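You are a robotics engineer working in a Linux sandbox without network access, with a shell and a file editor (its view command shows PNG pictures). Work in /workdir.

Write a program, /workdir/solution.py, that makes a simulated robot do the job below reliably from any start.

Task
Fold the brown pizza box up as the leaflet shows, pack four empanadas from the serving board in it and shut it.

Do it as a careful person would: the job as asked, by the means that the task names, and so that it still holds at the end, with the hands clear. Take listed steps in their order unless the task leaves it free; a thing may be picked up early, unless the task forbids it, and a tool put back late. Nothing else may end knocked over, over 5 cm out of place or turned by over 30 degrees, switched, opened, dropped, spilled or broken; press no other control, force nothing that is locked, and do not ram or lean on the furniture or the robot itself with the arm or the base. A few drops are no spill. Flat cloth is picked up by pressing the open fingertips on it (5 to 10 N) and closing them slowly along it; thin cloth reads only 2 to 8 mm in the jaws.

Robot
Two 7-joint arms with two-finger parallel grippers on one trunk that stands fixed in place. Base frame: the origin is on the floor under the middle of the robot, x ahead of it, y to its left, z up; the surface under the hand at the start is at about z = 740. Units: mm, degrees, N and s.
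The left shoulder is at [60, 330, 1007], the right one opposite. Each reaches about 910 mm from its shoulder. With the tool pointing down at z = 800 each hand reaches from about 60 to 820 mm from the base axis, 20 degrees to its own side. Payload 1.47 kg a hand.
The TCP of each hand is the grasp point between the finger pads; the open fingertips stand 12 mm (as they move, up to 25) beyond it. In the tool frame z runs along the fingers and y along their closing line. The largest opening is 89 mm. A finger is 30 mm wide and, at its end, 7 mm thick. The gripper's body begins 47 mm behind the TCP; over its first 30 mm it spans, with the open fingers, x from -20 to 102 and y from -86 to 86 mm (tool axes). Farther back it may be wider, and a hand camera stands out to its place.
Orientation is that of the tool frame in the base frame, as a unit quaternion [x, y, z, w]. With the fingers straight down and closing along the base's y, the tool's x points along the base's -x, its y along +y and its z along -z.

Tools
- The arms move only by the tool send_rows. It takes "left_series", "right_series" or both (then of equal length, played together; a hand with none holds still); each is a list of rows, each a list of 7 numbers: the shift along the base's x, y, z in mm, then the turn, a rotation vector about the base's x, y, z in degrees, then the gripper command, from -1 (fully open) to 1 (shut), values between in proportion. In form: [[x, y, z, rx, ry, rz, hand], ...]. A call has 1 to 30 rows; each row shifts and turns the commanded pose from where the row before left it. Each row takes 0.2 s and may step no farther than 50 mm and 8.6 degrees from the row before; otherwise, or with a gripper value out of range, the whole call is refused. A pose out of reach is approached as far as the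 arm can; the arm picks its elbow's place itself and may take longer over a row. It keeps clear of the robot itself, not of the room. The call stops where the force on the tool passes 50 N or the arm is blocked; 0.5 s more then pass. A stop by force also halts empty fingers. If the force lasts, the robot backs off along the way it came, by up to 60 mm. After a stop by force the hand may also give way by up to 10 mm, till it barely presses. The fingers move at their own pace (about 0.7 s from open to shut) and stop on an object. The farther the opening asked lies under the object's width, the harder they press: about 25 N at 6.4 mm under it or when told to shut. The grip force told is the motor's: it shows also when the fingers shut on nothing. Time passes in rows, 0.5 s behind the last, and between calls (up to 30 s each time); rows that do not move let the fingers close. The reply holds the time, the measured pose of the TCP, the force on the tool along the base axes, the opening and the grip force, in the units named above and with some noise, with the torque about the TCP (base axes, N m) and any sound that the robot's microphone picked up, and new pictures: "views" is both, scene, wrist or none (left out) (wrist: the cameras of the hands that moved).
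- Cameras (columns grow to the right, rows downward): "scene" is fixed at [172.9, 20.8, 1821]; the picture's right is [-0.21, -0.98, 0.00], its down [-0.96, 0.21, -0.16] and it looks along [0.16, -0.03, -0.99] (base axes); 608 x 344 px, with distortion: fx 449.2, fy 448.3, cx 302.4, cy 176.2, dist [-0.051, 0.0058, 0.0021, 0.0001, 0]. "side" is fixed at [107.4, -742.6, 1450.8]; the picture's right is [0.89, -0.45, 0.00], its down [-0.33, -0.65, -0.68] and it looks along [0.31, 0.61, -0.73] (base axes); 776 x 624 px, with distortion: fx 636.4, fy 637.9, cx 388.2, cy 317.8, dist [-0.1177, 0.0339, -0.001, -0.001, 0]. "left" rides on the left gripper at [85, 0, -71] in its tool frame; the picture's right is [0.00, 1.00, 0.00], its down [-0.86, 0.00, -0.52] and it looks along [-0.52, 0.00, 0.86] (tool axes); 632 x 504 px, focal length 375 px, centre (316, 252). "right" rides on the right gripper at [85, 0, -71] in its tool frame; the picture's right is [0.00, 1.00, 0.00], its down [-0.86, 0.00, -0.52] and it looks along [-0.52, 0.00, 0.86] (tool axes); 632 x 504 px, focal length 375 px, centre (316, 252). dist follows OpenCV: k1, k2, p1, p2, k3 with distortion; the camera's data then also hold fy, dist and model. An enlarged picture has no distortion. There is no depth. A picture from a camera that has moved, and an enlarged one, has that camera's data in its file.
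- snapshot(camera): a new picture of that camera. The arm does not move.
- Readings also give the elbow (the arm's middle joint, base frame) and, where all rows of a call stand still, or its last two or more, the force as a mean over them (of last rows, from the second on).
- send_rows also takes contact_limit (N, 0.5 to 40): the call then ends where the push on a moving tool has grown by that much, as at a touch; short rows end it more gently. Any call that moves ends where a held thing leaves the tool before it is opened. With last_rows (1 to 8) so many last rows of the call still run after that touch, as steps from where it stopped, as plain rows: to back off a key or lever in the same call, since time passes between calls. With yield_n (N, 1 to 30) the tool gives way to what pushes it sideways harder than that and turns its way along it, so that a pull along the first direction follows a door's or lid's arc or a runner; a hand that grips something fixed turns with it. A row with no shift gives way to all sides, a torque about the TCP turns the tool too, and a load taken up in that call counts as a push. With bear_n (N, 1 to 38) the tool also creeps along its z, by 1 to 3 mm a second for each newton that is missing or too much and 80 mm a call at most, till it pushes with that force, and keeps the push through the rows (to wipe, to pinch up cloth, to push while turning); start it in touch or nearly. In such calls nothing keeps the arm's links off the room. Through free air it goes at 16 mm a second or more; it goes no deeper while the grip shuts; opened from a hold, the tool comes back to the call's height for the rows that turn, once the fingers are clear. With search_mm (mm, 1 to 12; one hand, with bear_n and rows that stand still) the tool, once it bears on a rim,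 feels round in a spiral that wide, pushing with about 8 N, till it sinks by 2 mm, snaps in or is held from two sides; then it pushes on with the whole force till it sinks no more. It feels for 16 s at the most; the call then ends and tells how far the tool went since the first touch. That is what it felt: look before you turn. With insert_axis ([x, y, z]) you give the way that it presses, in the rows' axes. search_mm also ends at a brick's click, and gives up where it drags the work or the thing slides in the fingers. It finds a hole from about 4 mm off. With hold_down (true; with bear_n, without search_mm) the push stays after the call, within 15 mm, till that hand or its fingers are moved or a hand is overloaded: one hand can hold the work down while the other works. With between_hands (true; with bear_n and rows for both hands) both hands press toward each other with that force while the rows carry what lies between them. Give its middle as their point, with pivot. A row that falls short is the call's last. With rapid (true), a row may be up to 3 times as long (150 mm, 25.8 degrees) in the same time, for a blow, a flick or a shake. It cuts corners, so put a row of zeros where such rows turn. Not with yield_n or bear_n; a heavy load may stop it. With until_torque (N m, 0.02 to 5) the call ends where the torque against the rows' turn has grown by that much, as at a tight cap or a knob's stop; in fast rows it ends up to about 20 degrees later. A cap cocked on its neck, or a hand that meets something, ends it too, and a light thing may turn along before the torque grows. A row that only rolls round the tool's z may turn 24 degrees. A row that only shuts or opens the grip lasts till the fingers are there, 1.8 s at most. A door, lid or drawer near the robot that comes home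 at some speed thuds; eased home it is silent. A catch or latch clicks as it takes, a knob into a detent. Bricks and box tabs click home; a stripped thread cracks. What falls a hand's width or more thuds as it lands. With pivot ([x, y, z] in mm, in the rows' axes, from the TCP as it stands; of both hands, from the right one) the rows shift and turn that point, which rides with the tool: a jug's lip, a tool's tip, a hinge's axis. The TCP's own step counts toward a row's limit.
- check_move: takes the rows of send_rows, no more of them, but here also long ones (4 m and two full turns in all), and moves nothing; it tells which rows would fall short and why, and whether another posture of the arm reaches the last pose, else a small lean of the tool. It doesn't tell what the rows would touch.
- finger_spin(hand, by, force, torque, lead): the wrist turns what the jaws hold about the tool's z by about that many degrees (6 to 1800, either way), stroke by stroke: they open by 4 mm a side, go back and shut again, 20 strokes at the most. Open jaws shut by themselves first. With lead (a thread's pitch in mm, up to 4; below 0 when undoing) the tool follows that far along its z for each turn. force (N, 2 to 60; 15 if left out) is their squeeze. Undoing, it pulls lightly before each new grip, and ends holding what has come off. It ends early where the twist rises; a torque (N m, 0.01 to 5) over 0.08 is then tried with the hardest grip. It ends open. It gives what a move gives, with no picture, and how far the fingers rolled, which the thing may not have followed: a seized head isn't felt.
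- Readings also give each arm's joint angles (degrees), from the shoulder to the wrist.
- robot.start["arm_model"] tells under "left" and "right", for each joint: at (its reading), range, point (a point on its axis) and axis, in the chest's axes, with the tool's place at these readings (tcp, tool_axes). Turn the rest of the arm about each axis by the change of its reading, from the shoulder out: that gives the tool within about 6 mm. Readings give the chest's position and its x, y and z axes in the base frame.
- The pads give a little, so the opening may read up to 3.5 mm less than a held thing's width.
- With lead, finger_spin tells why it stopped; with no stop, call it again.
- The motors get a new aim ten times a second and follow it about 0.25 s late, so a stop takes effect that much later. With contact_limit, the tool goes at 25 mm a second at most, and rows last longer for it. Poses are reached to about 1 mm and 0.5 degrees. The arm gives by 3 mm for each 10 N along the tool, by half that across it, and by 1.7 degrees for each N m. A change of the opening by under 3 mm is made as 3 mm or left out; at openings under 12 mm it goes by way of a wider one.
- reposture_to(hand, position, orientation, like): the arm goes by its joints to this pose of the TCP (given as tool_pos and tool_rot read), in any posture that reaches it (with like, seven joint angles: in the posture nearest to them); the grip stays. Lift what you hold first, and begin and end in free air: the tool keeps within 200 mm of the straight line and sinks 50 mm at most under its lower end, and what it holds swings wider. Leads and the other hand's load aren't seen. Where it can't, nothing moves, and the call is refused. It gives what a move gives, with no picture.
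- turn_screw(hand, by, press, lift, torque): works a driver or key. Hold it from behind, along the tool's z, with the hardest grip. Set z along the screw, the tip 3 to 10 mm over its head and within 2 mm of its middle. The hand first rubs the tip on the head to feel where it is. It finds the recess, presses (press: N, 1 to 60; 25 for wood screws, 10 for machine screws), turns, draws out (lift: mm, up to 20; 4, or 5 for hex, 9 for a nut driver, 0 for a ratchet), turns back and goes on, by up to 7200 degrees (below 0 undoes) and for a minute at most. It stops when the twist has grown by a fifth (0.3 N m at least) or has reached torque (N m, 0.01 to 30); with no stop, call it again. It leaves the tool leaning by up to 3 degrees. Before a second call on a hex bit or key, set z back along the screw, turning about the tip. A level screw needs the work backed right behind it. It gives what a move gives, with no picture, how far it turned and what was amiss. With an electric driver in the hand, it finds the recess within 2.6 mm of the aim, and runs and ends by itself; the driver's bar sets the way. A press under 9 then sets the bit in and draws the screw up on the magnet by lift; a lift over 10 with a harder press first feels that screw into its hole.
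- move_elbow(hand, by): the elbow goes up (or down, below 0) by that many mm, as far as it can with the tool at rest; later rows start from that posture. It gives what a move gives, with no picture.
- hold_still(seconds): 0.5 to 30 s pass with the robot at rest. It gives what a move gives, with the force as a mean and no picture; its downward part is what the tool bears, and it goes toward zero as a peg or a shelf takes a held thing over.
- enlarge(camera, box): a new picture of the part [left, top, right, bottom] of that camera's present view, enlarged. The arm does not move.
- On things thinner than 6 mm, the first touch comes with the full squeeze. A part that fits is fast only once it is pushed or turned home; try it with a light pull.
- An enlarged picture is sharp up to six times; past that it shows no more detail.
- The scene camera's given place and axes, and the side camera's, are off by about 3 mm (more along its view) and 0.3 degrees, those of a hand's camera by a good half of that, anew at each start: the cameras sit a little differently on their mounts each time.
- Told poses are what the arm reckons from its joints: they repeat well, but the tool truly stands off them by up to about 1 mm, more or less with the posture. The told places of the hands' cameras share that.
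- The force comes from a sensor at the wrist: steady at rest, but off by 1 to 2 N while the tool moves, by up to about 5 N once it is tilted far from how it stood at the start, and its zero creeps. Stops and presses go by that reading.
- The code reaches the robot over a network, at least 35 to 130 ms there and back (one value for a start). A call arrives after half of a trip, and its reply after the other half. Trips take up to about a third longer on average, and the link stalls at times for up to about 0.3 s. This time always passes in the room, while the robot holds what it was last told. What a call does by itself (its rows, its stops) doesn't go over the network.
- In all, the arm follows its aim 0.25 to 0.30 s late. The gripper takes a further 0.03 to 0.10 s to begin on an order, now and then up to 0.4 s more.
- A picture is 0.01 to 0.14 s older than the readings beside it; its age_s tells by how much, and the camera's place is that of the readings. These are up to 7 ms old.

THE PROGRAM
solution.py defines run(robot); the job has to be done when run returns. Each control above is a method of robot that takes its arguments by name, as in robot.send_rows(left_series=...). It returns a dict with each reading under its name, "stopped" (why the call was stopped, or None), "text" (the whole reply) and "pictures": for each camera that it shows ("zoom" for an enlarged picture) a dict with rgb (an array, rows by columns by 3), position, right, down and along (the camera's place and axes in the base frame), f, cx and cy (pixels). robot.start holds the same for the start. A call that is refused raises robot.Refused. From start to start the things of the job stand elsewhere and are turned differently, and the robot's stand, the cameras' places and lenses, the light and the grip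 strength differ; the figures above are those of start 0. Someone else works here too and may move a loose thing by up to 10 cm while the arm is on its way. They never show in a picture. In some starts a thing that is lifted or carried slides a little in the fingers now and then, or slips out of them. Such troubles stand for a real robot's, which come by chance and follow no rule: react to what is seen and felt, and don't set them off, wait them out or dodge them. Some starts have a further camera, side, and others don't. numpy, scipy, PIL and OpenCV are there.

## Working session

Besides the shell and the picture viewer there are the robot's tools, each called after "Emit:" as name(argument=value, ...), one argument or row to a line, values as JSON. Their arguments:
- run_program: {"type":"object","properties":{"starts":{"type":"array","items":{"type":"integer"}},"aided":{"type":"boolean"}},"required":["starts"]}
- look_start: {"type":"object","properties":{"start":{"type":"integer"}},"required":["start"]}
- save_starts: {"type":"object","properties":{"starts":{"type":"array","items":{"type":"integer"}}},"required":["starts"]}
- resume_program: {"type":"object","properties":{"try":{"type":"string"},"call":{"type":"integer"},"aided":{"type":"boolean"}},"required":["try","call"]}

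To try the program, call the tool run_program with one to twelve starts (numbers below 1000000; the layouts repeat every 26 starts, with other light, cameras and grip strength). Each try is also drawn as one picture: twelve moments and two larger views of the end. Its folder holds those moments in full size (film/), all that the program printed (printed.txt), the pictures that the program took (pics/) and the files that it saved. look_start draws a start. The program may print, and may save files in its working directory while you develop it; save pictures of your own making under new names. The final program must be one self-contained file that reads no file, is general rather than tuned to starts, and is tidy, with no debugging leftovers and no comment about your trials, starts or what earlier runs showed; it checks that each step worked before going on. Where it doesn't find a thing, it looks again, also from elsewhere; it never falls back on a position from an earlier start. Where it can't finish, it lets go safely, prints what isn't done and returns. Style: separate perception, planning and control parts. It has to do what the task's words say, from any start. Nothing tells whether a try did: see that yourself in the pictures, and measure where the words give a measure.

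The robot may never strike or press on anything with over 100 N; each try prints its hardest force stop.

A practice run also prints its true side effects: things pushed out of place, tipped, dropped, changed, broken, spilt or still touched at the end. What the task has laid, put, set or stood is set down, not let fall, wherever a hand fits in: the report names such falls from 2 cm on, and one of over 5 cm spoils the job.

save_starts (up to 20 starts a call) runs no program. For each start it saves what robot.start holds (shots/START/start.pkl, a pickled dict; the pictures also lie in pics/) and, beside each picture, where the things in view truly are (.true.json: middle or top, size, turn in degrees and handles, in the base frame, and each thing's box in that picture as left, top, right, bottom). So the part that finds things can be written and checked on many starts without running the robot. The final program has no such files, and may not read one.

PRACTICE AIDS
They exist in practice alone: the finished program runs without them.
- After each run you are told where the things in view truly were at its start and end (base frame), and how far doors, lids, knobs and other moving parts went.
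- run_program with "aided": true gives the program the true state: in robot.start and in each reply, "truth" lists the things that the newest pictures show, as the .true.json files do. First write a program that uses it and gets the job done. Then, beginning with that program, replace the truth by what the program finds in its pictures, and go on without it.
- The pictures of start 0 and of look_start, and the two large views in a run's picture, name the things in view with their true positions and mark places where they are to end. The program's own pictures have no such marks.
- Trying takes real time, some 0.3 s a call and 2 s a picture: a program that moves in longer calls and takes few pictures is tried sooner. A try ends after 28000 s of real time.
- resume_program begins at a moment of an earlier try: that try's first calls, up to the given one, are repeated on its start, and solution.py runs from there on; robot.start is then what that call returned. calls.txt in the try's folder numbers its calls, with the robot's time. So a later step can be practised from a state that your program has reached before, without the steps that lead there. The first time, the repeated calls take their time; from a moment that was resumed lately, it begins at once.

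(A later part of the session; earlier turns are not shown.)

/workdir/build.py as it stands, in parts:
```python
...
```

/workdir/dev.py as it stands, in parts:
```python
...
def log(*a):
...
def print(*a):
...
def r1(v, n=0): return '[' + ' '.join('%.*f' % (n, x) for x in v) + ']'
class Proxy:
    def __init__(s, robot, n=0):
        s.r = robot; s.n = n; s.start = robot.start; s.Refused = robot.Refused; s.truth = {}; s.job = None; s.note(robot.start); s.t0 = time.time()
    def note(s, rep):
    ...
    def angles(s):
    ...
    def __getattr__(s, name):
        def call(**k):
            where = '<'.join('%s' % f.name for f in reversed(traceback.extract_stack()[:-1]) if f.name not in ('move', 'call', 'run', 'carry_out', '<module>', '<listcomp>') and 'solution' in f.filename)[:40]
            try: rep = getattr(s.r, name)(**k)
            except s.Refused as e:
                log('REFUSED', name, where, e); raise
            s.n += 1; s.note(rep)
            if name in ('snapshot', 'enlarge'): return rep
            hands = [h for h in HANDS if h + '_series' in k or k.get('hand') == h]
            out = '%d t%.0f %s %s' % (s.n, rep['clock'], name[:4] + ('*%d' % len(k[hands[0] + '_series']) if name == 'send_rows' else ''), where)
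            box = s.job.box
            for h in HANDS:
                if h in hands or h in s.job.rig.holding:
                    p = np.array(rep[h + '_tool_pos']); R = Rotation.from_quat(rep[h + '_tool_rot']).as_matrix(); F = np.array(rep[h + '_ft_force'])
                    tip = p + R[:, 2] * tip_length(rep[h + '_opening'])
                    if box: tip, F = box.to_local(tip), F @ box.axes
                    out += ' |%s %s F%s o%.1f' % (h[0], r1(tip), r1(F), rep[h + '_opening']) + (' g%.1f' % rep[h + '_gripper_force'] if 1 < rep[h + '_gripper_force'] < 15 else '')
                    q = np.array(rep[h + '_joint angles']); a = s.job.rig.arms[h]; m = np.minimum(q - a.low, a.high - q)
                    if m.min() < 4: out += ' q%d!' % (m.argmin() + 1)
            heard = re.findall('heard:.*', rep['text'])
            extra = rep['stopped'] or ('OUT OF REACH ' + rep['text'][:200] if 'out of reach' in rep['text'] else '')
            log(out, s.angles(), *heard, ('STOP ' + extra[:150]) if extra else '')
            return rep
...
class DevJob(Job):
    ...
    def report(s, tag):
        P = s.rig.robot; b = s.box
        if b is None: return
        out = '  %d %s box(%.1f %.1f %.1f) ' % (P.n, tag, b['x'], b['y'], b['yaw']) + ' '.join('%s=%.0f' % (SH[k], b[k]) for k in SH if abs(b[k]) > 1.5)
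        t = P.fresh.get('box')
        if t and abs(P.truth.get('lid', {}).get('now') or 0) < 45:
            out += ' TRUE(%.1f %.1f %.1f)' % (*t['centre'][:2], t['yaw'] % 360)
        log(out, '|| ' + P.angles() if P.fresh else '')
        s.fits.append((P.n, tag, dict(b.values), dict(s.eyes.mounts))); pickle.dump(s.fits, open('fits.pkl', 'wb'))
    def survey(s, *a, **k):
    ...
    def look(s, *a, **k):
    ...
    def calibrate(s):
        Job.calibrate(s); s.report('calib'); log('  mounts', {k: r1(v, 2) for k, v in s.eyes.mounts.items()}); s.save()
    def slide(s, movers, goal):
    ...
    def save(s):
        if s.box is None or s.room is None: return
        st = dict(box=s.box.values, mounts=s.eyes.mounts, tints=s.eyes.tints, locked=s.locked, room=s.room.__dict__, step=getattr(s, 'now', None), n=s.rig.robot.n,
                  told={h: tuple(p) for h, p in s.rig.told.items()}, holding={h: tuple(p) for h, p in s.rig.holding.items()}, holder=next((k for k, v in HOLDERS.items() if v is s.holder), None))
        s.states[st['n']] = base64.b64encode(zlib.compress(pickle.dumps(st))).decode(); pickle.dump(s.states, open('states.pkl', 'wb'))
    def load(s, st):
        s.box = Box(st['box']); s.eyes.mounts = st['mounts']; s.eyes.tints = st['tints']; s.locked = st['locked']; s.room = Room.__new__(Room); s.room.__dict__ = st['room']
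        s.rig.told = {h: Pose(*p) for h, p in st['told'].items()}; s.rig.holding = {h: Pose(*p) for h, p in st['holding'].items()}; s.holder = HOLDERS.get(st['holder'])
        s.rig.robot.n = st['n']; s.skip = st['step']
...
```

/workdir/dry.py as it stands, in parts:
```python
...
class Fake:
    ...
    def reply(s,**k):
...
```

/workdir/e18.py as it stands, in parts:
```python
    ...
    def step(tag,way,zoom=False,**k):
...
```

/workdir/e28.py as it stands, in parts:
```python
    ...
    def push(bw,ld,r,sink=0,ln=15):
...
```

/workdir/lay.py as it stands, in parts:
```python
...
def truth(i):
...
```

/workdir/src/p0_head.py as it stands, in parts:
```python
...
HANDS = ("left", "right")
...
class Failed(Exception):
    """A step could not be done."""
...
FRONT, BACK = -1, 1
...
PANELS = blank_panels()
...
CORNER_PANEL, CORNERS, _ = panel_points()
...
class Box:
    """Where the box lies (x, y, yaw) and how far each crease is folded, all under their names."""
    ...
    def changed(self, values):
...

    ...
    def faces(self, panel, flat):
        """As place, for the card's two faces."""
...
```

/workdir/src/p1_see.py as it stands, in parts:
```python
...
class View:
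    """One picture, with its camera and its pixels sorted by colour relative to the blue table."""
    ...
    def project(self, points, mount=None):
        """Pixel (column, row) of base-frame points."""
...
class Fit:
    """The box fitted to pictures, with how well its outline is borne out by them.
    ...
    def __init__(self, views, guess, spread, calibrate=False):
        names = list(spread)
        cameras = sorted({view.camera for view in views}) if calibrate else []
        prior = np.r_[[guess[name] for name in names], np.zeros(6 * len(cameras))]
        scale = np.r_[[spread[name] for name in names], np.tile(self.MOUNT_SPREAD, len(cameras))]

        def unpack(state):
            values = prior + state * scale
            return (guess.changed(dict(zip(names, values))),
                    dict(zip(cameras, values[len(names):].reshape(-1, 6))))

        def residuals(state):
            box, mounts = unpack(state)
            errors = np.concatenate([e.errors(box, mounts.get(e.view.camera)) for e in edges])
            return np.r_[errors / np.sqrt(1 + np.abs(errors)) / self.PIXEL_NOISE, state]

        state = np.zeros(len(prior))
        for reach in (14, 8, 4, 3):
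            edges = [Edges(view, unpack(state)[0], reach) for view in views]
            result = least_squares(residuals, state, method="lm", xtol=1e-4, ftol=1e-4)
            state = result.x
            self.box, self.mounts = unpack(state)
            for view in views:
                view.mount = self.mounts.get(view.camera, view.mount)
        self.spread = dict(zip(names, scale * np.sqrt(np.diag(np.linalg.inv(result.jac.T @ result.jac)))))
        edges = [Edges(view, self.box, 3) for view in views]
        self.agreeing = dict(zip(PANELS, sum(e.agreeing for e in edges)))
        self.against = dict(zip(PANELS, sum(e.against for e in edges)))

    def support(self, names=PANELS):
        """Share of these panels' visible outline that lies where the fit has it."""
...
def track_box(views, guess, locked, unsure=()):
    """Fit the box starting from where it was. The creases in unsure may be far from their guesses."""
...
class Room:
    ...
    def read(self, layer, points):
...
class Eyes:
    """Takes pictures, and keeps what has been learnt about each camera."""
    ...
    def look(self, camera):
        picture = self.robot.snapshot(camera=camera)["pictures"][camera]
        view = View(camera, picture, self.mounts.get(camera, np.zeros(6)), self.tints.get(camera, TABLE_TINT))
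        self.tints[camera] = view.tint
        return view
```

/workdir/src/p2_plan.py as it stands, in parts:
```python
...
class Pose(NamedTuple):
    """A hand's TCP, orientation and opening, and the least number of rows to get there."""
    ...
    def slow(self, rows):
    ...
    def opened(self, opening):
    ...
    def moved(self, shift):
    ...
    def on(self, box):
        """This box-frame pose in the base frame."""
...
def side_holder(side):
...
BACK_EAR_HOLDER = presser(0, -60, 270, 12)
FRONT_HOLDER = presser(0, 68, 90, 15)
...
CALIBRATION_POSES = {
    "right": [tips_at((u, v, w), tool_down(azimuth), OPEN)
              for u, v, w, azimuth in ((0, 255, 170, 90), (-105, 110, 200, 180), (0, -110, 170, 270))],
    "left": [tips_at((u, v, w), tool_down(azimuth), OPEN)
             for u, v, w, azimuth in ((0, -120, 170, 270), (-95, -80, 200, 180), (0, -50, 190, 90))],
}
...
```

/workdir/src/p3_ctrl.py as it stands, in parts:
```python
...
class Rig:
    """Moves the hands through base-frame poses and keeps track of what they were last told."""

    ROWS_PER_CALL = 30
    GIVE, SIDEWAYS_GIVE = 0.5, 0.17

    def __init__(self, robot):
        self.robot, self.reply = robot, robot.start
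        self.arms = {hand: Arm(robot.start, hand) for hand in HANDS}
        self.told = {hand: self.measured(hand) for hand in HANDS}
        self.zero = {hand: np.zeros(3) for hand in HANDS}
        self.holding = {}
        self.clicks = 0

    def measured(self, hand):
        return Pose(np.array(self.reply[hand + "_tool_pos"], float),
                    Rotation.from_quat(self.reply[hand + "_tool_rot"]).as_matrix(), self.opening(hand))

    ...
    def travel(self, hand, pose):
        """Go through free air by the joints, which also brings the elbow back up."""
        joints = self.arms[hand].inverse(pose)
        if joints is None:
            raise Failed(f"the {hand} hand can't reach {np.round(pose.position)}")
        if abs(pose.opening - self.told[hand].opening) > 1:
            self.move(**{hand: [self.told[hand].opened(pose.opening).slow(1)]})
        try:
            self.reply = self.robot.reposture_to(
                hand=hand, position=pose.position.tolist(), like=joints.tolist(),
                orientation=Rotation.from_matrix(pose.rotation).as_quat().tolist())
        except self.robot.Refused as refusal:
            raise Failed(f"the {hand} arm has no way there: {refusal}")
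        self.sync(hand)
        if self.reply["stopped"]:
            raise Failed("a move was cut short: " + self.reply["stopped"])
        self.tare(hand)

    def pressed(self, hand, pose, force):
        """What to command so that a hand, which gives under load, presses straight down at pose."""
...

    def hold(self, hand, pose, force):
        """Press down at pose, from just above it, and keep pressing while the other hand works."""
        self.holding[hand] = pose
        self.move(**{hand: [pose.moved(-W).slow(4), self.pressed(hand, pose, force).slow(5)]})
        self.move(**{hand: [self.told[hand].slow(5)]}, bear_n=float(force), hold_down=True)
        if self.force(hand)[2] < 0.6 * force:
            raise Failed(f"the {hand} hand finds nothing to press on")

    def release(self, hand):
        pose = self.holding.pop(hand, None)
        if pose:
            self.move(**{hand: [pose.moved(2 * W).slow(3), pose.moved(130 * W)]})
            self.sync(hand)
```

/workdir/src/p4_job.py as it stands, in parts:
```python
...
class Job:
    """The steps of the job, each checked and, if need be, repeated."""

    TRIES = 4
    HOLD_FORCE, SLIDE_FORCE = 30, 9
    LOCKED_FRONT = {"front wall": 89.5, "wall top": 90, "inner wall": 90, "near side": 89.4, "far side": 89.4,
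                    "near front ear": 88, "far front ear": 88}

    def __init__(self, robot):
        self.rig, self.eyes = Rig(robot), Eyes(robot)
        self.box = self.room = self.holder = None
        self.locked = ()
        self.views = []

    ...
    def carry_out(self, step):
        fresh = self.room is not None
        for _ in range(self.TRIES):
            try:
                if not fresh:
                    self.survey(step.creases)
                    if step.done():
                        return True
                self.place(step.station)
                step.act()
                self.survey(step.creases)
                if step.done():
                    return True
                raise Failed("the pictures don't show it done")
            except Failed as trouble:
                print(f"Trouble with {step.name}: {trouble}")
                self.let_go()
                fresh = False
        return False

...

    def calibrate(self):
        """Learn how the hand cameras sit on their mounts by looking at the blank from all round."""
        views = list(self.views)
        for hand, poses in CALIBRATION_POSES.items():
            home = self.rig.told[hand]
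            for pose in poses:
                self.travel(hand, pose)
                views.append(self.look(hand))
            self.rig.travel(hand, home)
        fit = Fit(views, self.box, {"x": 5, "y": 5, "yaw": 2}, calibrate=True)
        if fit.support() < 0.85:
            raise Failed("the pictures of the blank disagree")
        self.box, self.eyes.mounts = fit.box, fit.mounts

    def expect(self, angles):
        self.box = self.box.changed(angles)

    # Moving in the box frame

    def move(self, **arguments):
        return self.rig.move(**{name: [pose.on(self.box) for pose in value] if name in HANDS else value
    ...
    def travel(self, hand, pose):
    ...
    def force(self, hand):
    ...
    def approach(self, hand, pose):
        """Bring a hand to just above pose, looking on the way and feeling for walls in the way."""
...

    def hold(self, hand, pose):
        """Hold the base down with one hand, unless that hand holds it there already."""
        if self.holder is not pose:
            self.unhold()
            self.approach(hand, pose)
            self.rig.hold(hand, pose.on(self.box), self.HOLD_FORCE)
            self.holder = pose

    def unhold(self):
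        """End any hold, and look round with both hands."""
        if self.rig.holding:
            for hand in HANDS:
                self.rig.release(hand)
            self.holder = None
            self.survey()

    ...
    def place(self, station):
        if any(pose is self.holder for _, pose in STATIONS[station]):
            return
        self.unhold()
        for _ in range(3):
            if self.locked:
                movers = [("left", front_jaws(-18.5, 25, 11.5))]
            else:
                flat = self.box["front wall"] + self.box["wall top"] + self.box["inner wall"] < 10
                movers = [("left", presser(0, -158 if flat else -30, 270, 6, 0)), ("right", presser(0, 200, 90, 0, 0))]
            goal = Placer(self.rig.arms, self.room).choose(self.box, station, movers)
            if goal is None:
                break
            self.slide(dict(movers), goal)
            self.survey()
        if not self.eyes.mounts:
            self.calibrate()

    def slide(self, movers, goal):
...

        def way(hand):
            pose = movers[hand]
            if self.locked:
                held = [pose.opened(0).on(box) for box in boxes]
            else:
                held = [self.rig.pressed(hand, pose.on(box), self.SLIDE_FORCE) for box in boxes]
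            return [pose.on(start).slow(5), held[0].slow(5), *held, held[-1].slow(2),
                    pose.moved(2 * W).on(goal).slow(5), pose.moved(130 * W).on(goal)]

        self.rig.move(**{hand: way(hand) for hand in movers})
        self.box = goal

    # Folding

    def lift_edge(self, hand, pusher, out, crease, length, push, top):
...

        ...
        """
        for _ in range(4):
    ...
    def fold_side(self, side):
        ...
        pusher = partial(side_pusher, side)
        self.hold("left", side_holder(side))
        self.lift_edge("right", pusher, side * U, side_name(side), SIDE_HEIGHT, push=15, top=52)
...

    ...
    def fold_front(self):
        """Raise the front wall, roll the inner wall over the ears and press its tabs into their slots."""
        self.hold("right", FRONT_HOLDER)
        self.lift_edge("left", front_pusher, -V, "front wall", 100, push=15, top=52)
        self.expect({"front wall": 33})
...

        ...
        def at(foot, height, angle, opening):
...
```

```bash
cd /workdir && for s in 4 15; do echo == $s; grep -E "^  |STEP|PRINT|STOP|REFUS|lift_edge<fold_side.*(ns|fs)=" runs/036_start$s/log.txt | grep -v "travel<" | sed -e 's/||.*//' -e 's/|l .*|r/|r/' | cut -c1-130; done; cat runs/036_start0/pics/*040*.json | head -c 700; ls runs/036_start0/pics | head -20
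```

```text
== 4
STEP folding the far side up call 0 wall 0
  4 survey box(491.0 -173.0 173.9) fs=-10 ffe=3 fbe=2 TRUE(492.0 -173.0 174.0) 
  SLIDE to 440.0 -170.0 200.0
  7 look box(490.1 -174.8 173.5) fs=-7 fbe=2 TRUE(492.0 -173.0 174.0) 
  12 look box(492.9 -173.2 173.6) fs=-5 fbe=2 TRUE(492.0 -173.0 174.0) 
  22 survey box(471.6 -165.1 187.2) fs=-6 ffe=2 fbe=2 TRUE(473.0 -165.0 187.0) 
  SLIDE to 440.0 -170.0 200.0
  25 look box(472.2 -166.1 186.7) fs=-9 ffe=2 fbe=2 TRUE(473.0 -165.0 187.0) 
  30 look box(474.4 -165.1 186.9) fs=-5 ffe=2 fbe=2 TRUE(473.0 -165.0 187.0) 
  40 survey box(462.8 -164.8 191.7) fs=-4 ffe=2 fbe=2 TRUE(464.0 -165.0 192.0) 
  SLIDE to 440.0 -170.0 200.0
  43 look box(462.9 -166.2 191.1) fs=-8 ffe=2 fbe=2 TRUE(464.0 -165.0 192.0) 
  48 look box(465.1 -164.9 191.3) fs=-4 ffe=2 fbe=2 TRUE(464.0 -165.0 192.0) 
  57 survey box(453.2 -165.9 194.8) fs=-4 ffe=2 fbe=2 TRUE(455.0 -166.0 195.0) 
  59 look box(455.7 -165.5 194.6) fs=-5 ffe=2 fbe=2 TRUE(455.0 -166.0 195.0) 
  61 look box(453.0 -166.9 194.6) fs=-10 ffe=2 fbe=2 TRUE(455.0 -166.0 195.0) 
  63 look box(455.0 -167.8 194.7) fs=-5 ffe=2 fbe=2 TRUE(455.0 -166.0 195.0) 
  66 look box(454.2 -167.8 194.4) fs=-8 ffe=2 fbe=2 TRUE(455.0 -166.0 195.0) 
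  68 look box(451.4 -164.4 195.0) fs=-13 ffe=2 fbe=2 TRUE(455.0 -166.0 195.0) 
  70 look box(457.2 -163.7 194.9) fs=-8 ffe=2 fbe=2 TRUE(455.0 -166.0 195.0) 
  71 calib box(454.7 -166.5 194.6) fs=-8 ffe=2 fbe=2 TRUE(455.0 -166.0 195.0) 
  mounts {'left': '[1.20 -3.04 -2.43 -0.28 0.21 0.02]', 'right': '[-0.05 -1.21 -1.46 -0.07 0.04 -0.02]'}
  73 look box(453.8 -165.7 194.7) fs=-3 ffe=2 fbe=2 TRUE(455.0 -166.0 195.0) 
  80 look box(453.9 -167.0 194.7) ffe=2 fbe=2 TRUE(455.0 -166.0 195.0) 
84 t155 send*13 lift_edge<fold_side |r [-164 13 41] F[-8 2 5] o0.0 fs=55 
  94 survey box(455.4 -168.2 194.4) fs=84 ffe=-35 fbe=-36 TRUE(456.0 -168.0 195.0) 
STEP folding the near side up call 94 wall 422
  96 look box(454.9 -168.5 194.4) fs=81 ffe=-35 fbe=-37 TRUE(456.0 -168.0 195.0) 
  103 look box(455.9 -169.1 194.5) ns=2 fs=81 ffe=-35 fbe=-37 TRUE(456.0 -168.0 195.0) 
104 t205 send*4 lift_edge<fold_side |r [192 9 5] F[0 0 0] o0.0 fs=83 ffe=-35 fbe=-37 
105 t208 send*13 lift_edge<fold_side |r [184 10 1] F[8 -0 2] o0.0 fs=83 ffe=-35 fbe=-37 
106 t209 send*3 lift_edge<fold_side |r [183 10 1] F[10 1 -0] o0.0 fs=83 ffe=-35 fbe=-37 
107 t210 send*2 lift_edge<fold_side |r [182 11 1] F[12 2 -0] o0.0 fs=83 ffe=-35 fbe=-37 
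108 t211 send*1 lift_edge<fold_side |r [181 11 1] F[14 2 4] o0.0 fs=83 ffe=-35 fbe=-37 
109 t215 send*12 lift_edge<fold_side |r [155 10 39] F[0 0 0] o0.0 fs=83 ffe=-35 fbe=-37 
110 t217 send*4 lift_edge<fold_side |r [191 10 131] F[0 -0 0] o0.0 fs=83 ffe=-35 fbe=-37 
  112 look box(460.5 -169.7 194.6) ns=3 fs=81 ffe=-35 fbe=-37 TRUE(460.0 -168.0 195.0) 
113 t220 send*4 lift_edge<fold_side |r [192 10 4] F[0 -0 0] o0.0 fs=83 ffe=-35 fbe=-37 
114 t224 send*13 lift_edge<fold_side |r [184 10 1] F[10 -1 6] o0.0 fs=83 ffe=-35 fbe=-37 
115 t224 send*2 lift_edge<fold_side |r [184 11 1] F[10 -2 1] o0.0 fs=83 ffe=-35 fbe=-37 
116 t226 send*2 lift_edge<fold_side |r [184 11 1] F[12 -1 1] o0.0 fs=83 ffe=-35 fbe=-37 
117 t226 send*1 lift_edge<fold_side |r [183 11 1] F[15 1 1] o0.0 fs=83 ffe=-35 fbe=-37 
118 t229 send*12 lift_edge<fold_side |r [158 10 40] F[7 0 4] o0.0 ns=62 fs=83 ffe=-35 fbe=-37 
  128 survey box(459.6 -169.6 194.8) ns=83 fs=84 nfe=-38 ffe=-35 nbe=-37 fbe=-35 TRUE(460.0 -169.0 195.0) 
STEP folding the back ears in call 128 wall 599
  130 look box(459.3 -168.7 194.7) ns=85 fs=86 nfe=-36 ffe=-33 nbe=-38 fbe=-37 TRUE(460.0 -169.0 195.0) 
  137 look box(460.3 -170.0 195.0) ns=82 fs=86 nfe=-36 ffe=-33 nbe=-39 fbe=-37 TRUE(460.0 -169.0 195.0) 
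  141 look box(458.9 -170.3 194.7) ns=82 fs=83 nfe=-36 ffe=-34 nbe=83 fbe=-38 TRUE(460.0 -169.0 195.0) 
  146 survey box(460.6 -171.2 194.8) ns=83 fs=82 nfe=-37 ffe=-34 nbe=83 fbe=82 TRUE(460.0 -170.0 195.0) 
PRINT The box is packed and shut.
== 15
STEP folding the far side up call 0 wall 0
  4 survey box(423.7 -173.8 185.0)  TRUE(424.0 -174.0 185.0) 
  6 look box(423.9 -175.9 185.0)  TRUE(424.0 -174.0 185.0) 
  8 look box(423.8 -175.6 184.9)  TRUE(424.0 -174.0 185.0) 
  10 look box(422.8 -173.3 185.1)  TRUE(424.0 -174.0 185.0) 
  13 look box(423.7 -172.2 185.1)  TRUE(424.0 -174.0 185.0) 
  15 look box(422.9 -171.6 185.0)  TRUE(424.0 -174.0 185.0) 
  17 look box(422.4 -171.1 185.0)  TRUE(424.0 -174.0 185.0) 
  18 calib box(423.1 -174.1 185.1)  TRUE(424.0 -174.0 185.0) 
  mounts {'left': '[1.32 -0.38 0.86 -0.07 -0.23 -0.10]', 'right': '[-0.07 1.30 1.92 0.17 0.04 -0.03]'}
  20 look box(424.1 -171.6 185.1)  TRUE(424.0 -174.0 185.0) 
  27 look box(421.7 -174.2 185.0)  TRUE(424.0 -174.0 185.0) 
32 t64 send*12 lift_edge<fold_side |r [-168 13 38] F[-11 3 6] o0.0 fs=51 
  42 survey box(424.5 -176.3 184.5) fs=82 ffe=-33 fbe=-35 TRUE(425.0 -176.0 185.0) 
STEP folding the near side up call 42 wall 227
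  SLIDE to 460.0 -140.0 192.0
  45 look box(424.4 -174.1 184.6) fs=82 ffe=-34 fbe=-35 TRUE(425.0 -176.0 185.0) 
  50 look box(425.3 -177.2 184.5) fs=82 ffe=-33 fbe=-37 TRUE(425.0 -176.0 185.0) 
  60 survey box(454.0 -145.1 190.1) fs=82 ffe=-33 fbe=-35 TRUE(455.0 -145.0 190.0) 
  62 look box(453.3 -143.0 190.0) fs=81 ffe=-35 fbe=-35 TRUE(455.0 -145.0 190.0) 
  69 look box(456.5 -145.0 190.1) fs=81 ffe=-35 fbe=-35 TRUE(455.0 -145.0 190.0) 
70 t146 send*4 lift_edge<fold_side |r [192 11 4] F[0 0 -0] o0.0 fs=82 ffe=-33 fbe=-36 
71 t150 send*13 lift_edge<fold_side |r [185 11 1] F[8 -0 2] o0.0 fs=82 ffe=-33 fbe=-36 
72 t151 send*2 lift_edge<fold_side |r [184 11 1] F[10 1 2] o0.0 fs=82 ffe=-33 fbe=-36 
73 t152 send*2 lift_edge<fold_side |r [182 12 1] F[12 1 0] o0.0 fs=82 ffe=-33 fbe=-36 
74 t152 send*1 lift_edge<fold_side |r [181 12 1] F[13 2 0] o0.0 fs=82 ffe=-33 fbe=-36 
75 t153 send*1 lift_edge<fold_side |r [180 12 1] F[14 2 2] o0.0 fs=82 ffe=-33 fbe=-36 
76 t156 send*12 lift_edge<fold_side |r [160 13 40] F[12 7 9] o0.0 ns=53 fs=82 ffe=-33 fbe=-36 
  86 survey box(459.3 -146.3 190.3) ns=83 fs=82 nfe=-39 ffe=-34 nbe=-39 fbe=-36 TRUE(460.0 -146.0 190.0) 
STEP folding the back ears in call 86 wall 450
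  88 look box(460.3 -145.2 190.3) ns=84 fs=83 nfe=-39 ffe=-34 nbe=-39 fbe=-36 TRUE(460.0 -146.0 190.0) 
  95 look box(460.4 -145.7 190.6) ns=82 fs=83 nfe=-39 ffe=-34 nbe=-40 fbe=-36 TRUE(460.0 -146.0 190.0) 
  99 look box(459.2 -145.8 189.9) ns=82 fs=81 nfe=-39 ffe=-31 nbe=83 fbe=-37 TRUE(460.0 -146.0 190.0) 
  104 survey box(460.2 -147.8 190.3) ns=83 fs=82 nfe=-39 ffe=-33 nbe=83 fbe=83 TRUE(461.0 -147.0 190.0) 
PRINT The box is packed and shut.
000_left.json
000_left.png
000_right.json
000_right.png
000_scene.json
000_scene.png
000_side.json
000_side.png
004_left.json
004_left.png
005_right.json
005_right.png
009_left.json
009_left.png
015_right.json
015_right.png
026_left.json
026_left.png
027_right.json
027_right.pngcat: 'runs/036_start0/pics/*040*.json': No such file or directory
```

```bash
cd /workdir && cat > off.py <<'EOF'
import sys,pickle,glob,json,re
exec(''.join(open(f).read() for f in sorted(glob.glob('src/p*.py'))))
from PIL import Image
def pics(run):
    d=glob.glob('runs/%s*'%run)[0] if '_' not in run else 'runs/'+run
    return d,[f for f in sorted(glob.glob(d+'/pics/*.png')) if not f.split('/')[-1].startswith('000')]
def load(f,mount=np.zeros(6)):
    j=json.load(open(f[:-4]+'.json')); p={k:(np.array(v) if isinstance(v,list) else v) for k,v in j.items()}; p['rgb']=np.array(Image.open(f).convert('RGB'))
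    return View(f[:-4].split('_')[-1],p,mount)
def overlay(v,box):
    im=v.picture['rgb'].copy(); P=v.project(box.faces(CORNER_PANEL,CORNERS))[1]
    for i in range(len(PANELS)): cv2.polylines(im,[np.round(P[CORNER_PANEL==i]*8).astype(np.int32)],True,(0,255,0),1,cv2.LINE_AA,3)
    return im
def sheet(ims,cols,out='my/m.png',w=None):
    if w: ims=[cv2.resize(i,(w,int(w*504/632)),interpolation=cv2.INTER_AREA) for i in ims]
    ims=ims+[ims[0]*0]*(-len(ims)%cols); Image.fromarray(np.vstack([np.hstack(ims[i:i+cols]) for i in range(0,len(ims),cols)])).save(out)
def looks(run):
    """(call, tag, values, mounts, [picture files])"""
    d,F=pics(run); calls=[l.split() for l in open(d+'/calls.txt')]; snaps=[int(c[0]) for c in calls if c[-1]=='snapshot']; at=dict(zip(snaps[len(snaps)-len(F):],F))
    return [(n,tag,val,m,[at[k] for k in ((n-1,n) if tag=='survey' else (n,)) if k in at]) for n,tag,val,m in pickle.load(open(d+'/fits.pkl','rb'))]
EOF
cat runs/036_start0/pics/004_left.json; echo; cat > t5.py <<'EOF'
from off import *
np.set_printoptions(precision=2,suppress=True)
for run,lo,hi in (('036_start0',38,52),('036_start4',57,71),('036_start15',4,18)):
    L=looks(run); cal=[l for l in L if lo<=l[0]<=hi and l[1]!='calib']; g=Box({k:cal[0][2][k] for k in('x','y','yaw')})
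    truth={int(m[0]):(float(m[1]),float(m[2])) for m in re.findall(r'  (\d+) \w+ box.*TRUE\((\S+) (\S+)',open('runs/'+run+'/log.txt').read())}
    for h in HANDS:
        vs=[load(f) for l in cal for f in l[4] if h in f]
        fit=Fit(vs,g,{'x':5,'y':5,'yaw':2},calibrate=True); m=fit.mounts[h]
        print(run,h,'off',fit.box.origin[:2]-truth[lo],'%.2f'%fit.box['yaw'],m,'sup %.2f'%fit.support(),'age',[v.picture.get('age_s') for v in vs])
        out=[]
        for l in L:
            if l[0]>=lo and l[1]!='calib':
                for f in l[4]:
                    if h in f:
                        b=Box({k:(0 if -15<v<5 and k in PANELS else v) for k,v in l[2].items()})
                        r=track_box([load(f,m)],b,()); out.append('%d%s(%.1f %.1f)'%(l[0],l[1][0],*(r.box.origin[:2]-truth[l[0]])))
        print('   ',*out)
EOF
python3 t5.py
```

```text
{"position": [470.2, 229.3, 1277.7], "right": [1.0, 0.002, -0.0017], "down": [0.0024, -0.9726, 0.2326], "along": [-0.0012, -0.2326, -0.9726], "f": 374.7, "cx": 316.0, "cy": 252.0, "age_s": 0.024}
036_start0 left off [1.92 1.09] 174.98 [ 1.42 -1.39 -0.96  0.24  0.04 -0.03] sup 0.96 age [0.054, 0.026, 0.046, 0.024]
    38s(2.0 1.5) 47l(2.0 1.0) 49l(1.9 1.4) 51l(1.9 0.7) 54l(1.9 1.5) 76s(2.4 1.0) 78l(1.9 1.1) 106s(2.8 1.7) 109l(2.2 1.8) 124s(2.3 1.6) 126l(2.0 0.2)
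036_start0 right off [0.07 1.83] 174.85 [-1.44  0.44 -0.2  -0.11  0.06  0.11] sup 0.98 age [0.035, 0.036, 0.051, 0.052]
    38s(0.2 1.3) 40l(0.2 1.8) 42l(-0.5 1.5) 44l(0.3 2.4) 61l(-0.9 3.2) 76s(0.8 1.0) 85l(2.4 2.8) 93l(1.7 3.2) 106s(0.9 1.4) 114l(0.9 1.0) 124s(0.5 1.2) 133l(1.5 2.4) 137l(-0.1 2.7) 142s(0.7 0.7)
036_start4 left off [-1.31  0.81] 194.89 [ 1.75 -0.32 -4.74  0.06  0.06 -0.17] sup 0.98 age [0.082, 0.083, 0.102, 0.098]
    57s(-1.4 1.1) 66l(-1.3 0.5) 68l(-1.2 1.2) 70l(-1.5 0.9) 73l(-1.4 0.7) 94s(-1.5 1.5) 96l(-2.1 0.9) 128s(-1.3 1.3) 130l(-1.2 -0.6)
036_start4 right off [-0.96 -1.23] 194.84 [ 0.65  0.09 -2.48  0.08 -0.02 -0.14] sup 0.98 age [0.099, 0.083, 0.106, 0.106]
    57s(-1.3 -1.4) 59l(-0.3 -1.0) 61l(-0.9 -2.0) 63l(-1.1 -0.9) 80l(-2.1 -0.7) 94s(-0.6 -1.3) 103l(0.8 0.1) 112l(1.8 -0.4) 128s(-0.4 -1.7) 137l(-0.1 -0.1) 141l(-1.9 -1.3) 146s(0.5 -1.8)
036_start15 left off [-0.61  2.36] 185.15 [ 0.61 -0.4   0.23  0.03 -0.14 -0.12] sup 0.97 age [0.132, 0.113, 0.125, 0.128]
    4s(-0.6 2.5) 13l(-0.6 2.2) 15l(-0.5 2.6) 17l(-0.7 2.4) 20l(-0.5 2.5) 42s(-0.1 2.9) 45l(-0.7 2.7) 60s(-0.8 2.5) 62l(-1.0 2.4) 86s(-0.5 2.5) 88l(-0.1 1.7)
036_start15 right off [-0.65 -0.79] 184.91 [0.4  1.41 1.86 0.2  0.   0.08] sup 0.98 age [0.132, 0.115, 0.134, 0.129]
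    4s(-0.6 -1.0) 6l(-0.4 -0.8) 8l(-0.9 -1.3) 10l(-0.6 -0.3) 27l(-2.6 -0.1) 42s(-0.3 -1.2) 50l(0.3 -1.3) 60s(-0.7 -1.0) 69l(1.8 0.2) 86s(-0.5 -1.2) 95l(0.3 -0.3) 99l(-1.0 0.4) 104s(-0.6 -1.0)
```

```bash
cd /workdir && cat > ed.py <<'EOF'
import glob
def rep(old,new,count=1):
    hits=[f for f in sorted(glob.glob('src/p*.py'))+['dev.py'] if old in open(f).read()]
    assert len(hits)==1,(old[:60],hits); s=open(hits[0]).read(); assert s.count(old)==count,(old[:60],s.count(old)); open(hits[0],'w').write(s.replace(old,new))
def between(a,b,new):
    hits=[f for f in sorted(glob.glob('src/p*.py'))+['dev.py'] if a in open(f).read()]
    assert len(hits)==1,(a[:60],hits); s=open(hits[0]).read(); i=s.index(a); j=s.index(b,i) if b else len(s); open(hits[0],'w').write(s[:i]+new+s[j:])
EOF
python3 - <<'EOF'
from ed import *
rep('''        picture = self.robot.snapshot(camera=camera)["pictures"][camera]
''','''        picture = self.robot.snapshot(camera=camera)["pictures"][camera]
        picture = {**picture, "position": picture["position"] - self.offsets.get(camera, np.zeros(3))}
''')
rep('''    def __init__(self, robot):
        self.robot = robot
        self.mounts, self.tints = {}, {}
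''','''    def __init__(self, robot, offsets):
        self.robot, self.offsets = robot, offsets
        self.mounts, self.tints = {}, {}
''')
rep('''    """Moves the hands through base-frame poses and keeps track of what they were last told."""
''','''    """Moves the hands through base-frame poses and keeps track of what they were last told.

    offsets holds by how much each arm's own reckoning of its place is off.
    """
''')
rep('''        self.told = {hand: self.measured(hand) for hand in HANDS}
''','''        self.offsets = {hand: np.zeros(3) for hand in HANDS}
        self.told = {hand: self.measured(hand) for hand in HANDS}
''')
rep('''        return Pose(np.array(self.reply[hand + "_tool_pos"], float),
''','''        return Pose(np.array(self.reply[hand + "_tool_pos"], float) - self.offsets[hand],
''')
rep('''position=pose.position.tolist(), like''','''position=(pose.position + self.offsets[hand]).tolist(), like''')
between('    def hold(self, hand, pose, force):','    def release(','''    def hold(self, hand, pose, force, pull):
        """Press down at pose, from just above it, and keep pressing while the other hand works.

        pull is a sideways force with which the hand leans against the other hand's coming push.
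        """
        self.holding[hand] = pose
        self.move(**{hand: [pose.moved(-W).slow(4), self.pressed(hand, pose, force).slow(5)]})
        shift = 0.8 * self.GIVE * (self.force(hand) + pull) * [1, 1, 0]
        braced = self.told[hand].moved(shift)
        self.move(**{hand: [braced.slow(3), braced.slow(4)]}, bear_n=float(force), hold_down=True)
        if self.force(hand)[2] < 0.6 * force:
            raise Failed(f"the {hand} hand finds nothing to press on")

''')
rep('''        self.rig, self.eyes = Rig(robot), Eyes(robot)
''','''        self.rig = Rig(robot)
        self.eyes = Eyes(robot, self.rig.offsets)
''')
between('    def calibrate(self):','    def expect(','''    def calibrate(self):
        """Learn how the hand cameras sit, and how the arms disagree, by looking at the blank from all round."""
        fits = {}
        for hand, poses in CALIBRATION_POSES.items():
            home, views = self.rig.told[hand], []
            for pose in poses:
                self.travel(hand, pose)
                views.append(self.look(hand))
            self.rig.travel(hand, home)
            views.append(self.look(hand))
            fits[hand] = Fit(views, self.box, {"x": 5, "y": 5, "yaw": 2}, calibrate=True)
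            if fits[hand].support() < 0.85:
                raise Failed("the pictures of the blank disagree")
        offset = fits["left"].box.origin - fits["right"].box.origin
        if np.linalg.norm(offset) > 7:
            raise Failed("the blank has moved")
        self.rig.offsets.update(left=offset / 2, right=-offset / 2)
        self.eyes.mounts = {hand: fits[hand].mounts[hand] for hand in HANDS}

''')
between('    def hold(self, hand, pose):','    def unhold(','''    def hold(self, hand, pose, against=np.zeros(3)):
        """Hold the base down with one hand, braced against a push, unless it is held there already."""
        if self.holder is not pose:
            self.unhold()
            self.approach(hand, pose)
            self.rig.hold(hand, pose.on(self.box), self.HOLD_FORCE, -self.BRACE_FORCE * self.box.axes @ against)
            self.holder = pose

''')
rep('HOLD_FORCE, SLIDE_FORCE = 30, 9','HOLD_FORCE, BRACE_FORCE, SLIDE_FORCE = 30, 5, 12')
rep('self.hold("left", side_holder(side))','self.hold("left", side_holder(side), against=-side * U)')
rep('''        hand, holder, last = ("right", ("left", BACK_EAR_HOLDER), 148) if end == BACK else \\
            ("left", ("right", FRONT_HOLDER), 135)
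''','''        hand, holder, last = ("right", ("left", BACK_EAR_HOLDER), 148) if end == BACK else \\
            ("left", ("right", FRONT_HOLDER, V), 135)
''')
rep('''        self.hold("right", FRONT_HOLDER)
''','''        self.hold("right", FRONT_HOLDER, against=V)
''')
between('''        def way(hand):''','''    # Folding''','''        if self.locked:
            pose = movers["left"]
            self.rig.move(left=[pose.on(start).slow(5), pose.opened(0).on(start).slow(5),
                                *(pose.opened(0).on(box) for box in boxes)])
        else:
            ways = {hand: [self.rig.pressed(hand, pose.on(box), self.SLIDE_FORCE) for box in boxes]
                    for hand, pose in movers.items()}
            self.rig.move(**{hand: [way[0].slow(6)] for hand, way in ways.items()})
            self.rig.move(**{hand: [way[0].slow(4), *way] for hand, way in ways.items()}, bear_n=self.SLIDE_FORCE)
        self.box = goal
        self.move(**{hand: [pose.moved(2 * W).slow(5), pose.moved(130 * W)] for hand, pose in movers.items()})

''')
rep('''            self.box, self.mounts = unpack(state)
''','''            box, self.mounts = unpack(state)
''')
rep('''        self.spread = dict(zip(names''','''        self.box = box.changed({name: max(box[name], 0.0) for name in names if name in PANELS and "ear" not in name.split()})
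        self.spread = dict(zip(names''')
rep('''                if not fresh:
                    self.survey(step.creases)
''','''                if not fresh:
                    self.survey(step.creases if self.box else ())
''')
rep("st = dict(box=s.box.values,","st = dict(offsets=s.rig.offsets, box=s.box.values,")
rep("s.box = Box(st['box']);","s.rig.offsets.update(st['offsets']); s.box = Box(st['box']);")
rep("s.eyes.mounts.items()}); s.save()","s.eyes.mounts.items()}, r1(s.rig.offsets['left'], 2)); s.save()")
rep("p = np.array(rep[h + '_tool_pos']); R","p = np.array(rep[h + '_tool_pos']) - s.job.rig.offsets[h]; R")
rep("dict(s.eyes.mounts)));","dict(s.eyes.mounts), dict(s.rig.offsets)));")
rep("""if f.name not in ('move', 'call', 'run', 'carry_out', '<module>', '<listcomp>') and 'solution' in f.filename)[:40]""","""if f.name not in ('move', 'call', 'run', 'carry_out', '<module>', '<listcomp>') and 'solution' in f.filename)
            where = '<'.join(dict.fromkeys(where.split('<')))[:26]""")
rep("""            log(out, s.angles(), *heard,""","""            now = s.angles().split(); new = [a for a in now if a not in s.last]; s.last = now
            log(out, *new, *heard,""")
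rep("s.truth = {}; s.job = None;","s.truth = {}; s.last = []; s.job = None;")
EOF
python3 - <<'EOF'
s=open('/workdir/off.py').read()
s=s.replace("def load(f,mount=np.zeros(6)):","def load(f,mount=np.zeros(6),off=0):").replace("    return View(f","    p['position']=p['position']-off\n    return View(f").replace("return [(n,tag,val,m,[at[k] for k in ((n-1,n) if tag=='survey' else (n,)) if k in at]) for n,tag,val,m in","return [(n,tag,val,m,[at[k] for k in ((n-1,n) if tag=='survey' else (n,)) if k in at],*o) for n,tag,val,m,*o in")
open('/workdir/off.py','w').write(s)
EOF
python3 dry.py 4 && python3 build.py dev
```

```text
4 foot 708 t=664 257 far si>(440,-170,200) front>(390,-220,184) packin>(380,-200,188) {'joint': (-3, 'near side up'), 'armsJ': (90, 'far side up'), 'arms': (122, 'shutting box')} 
```

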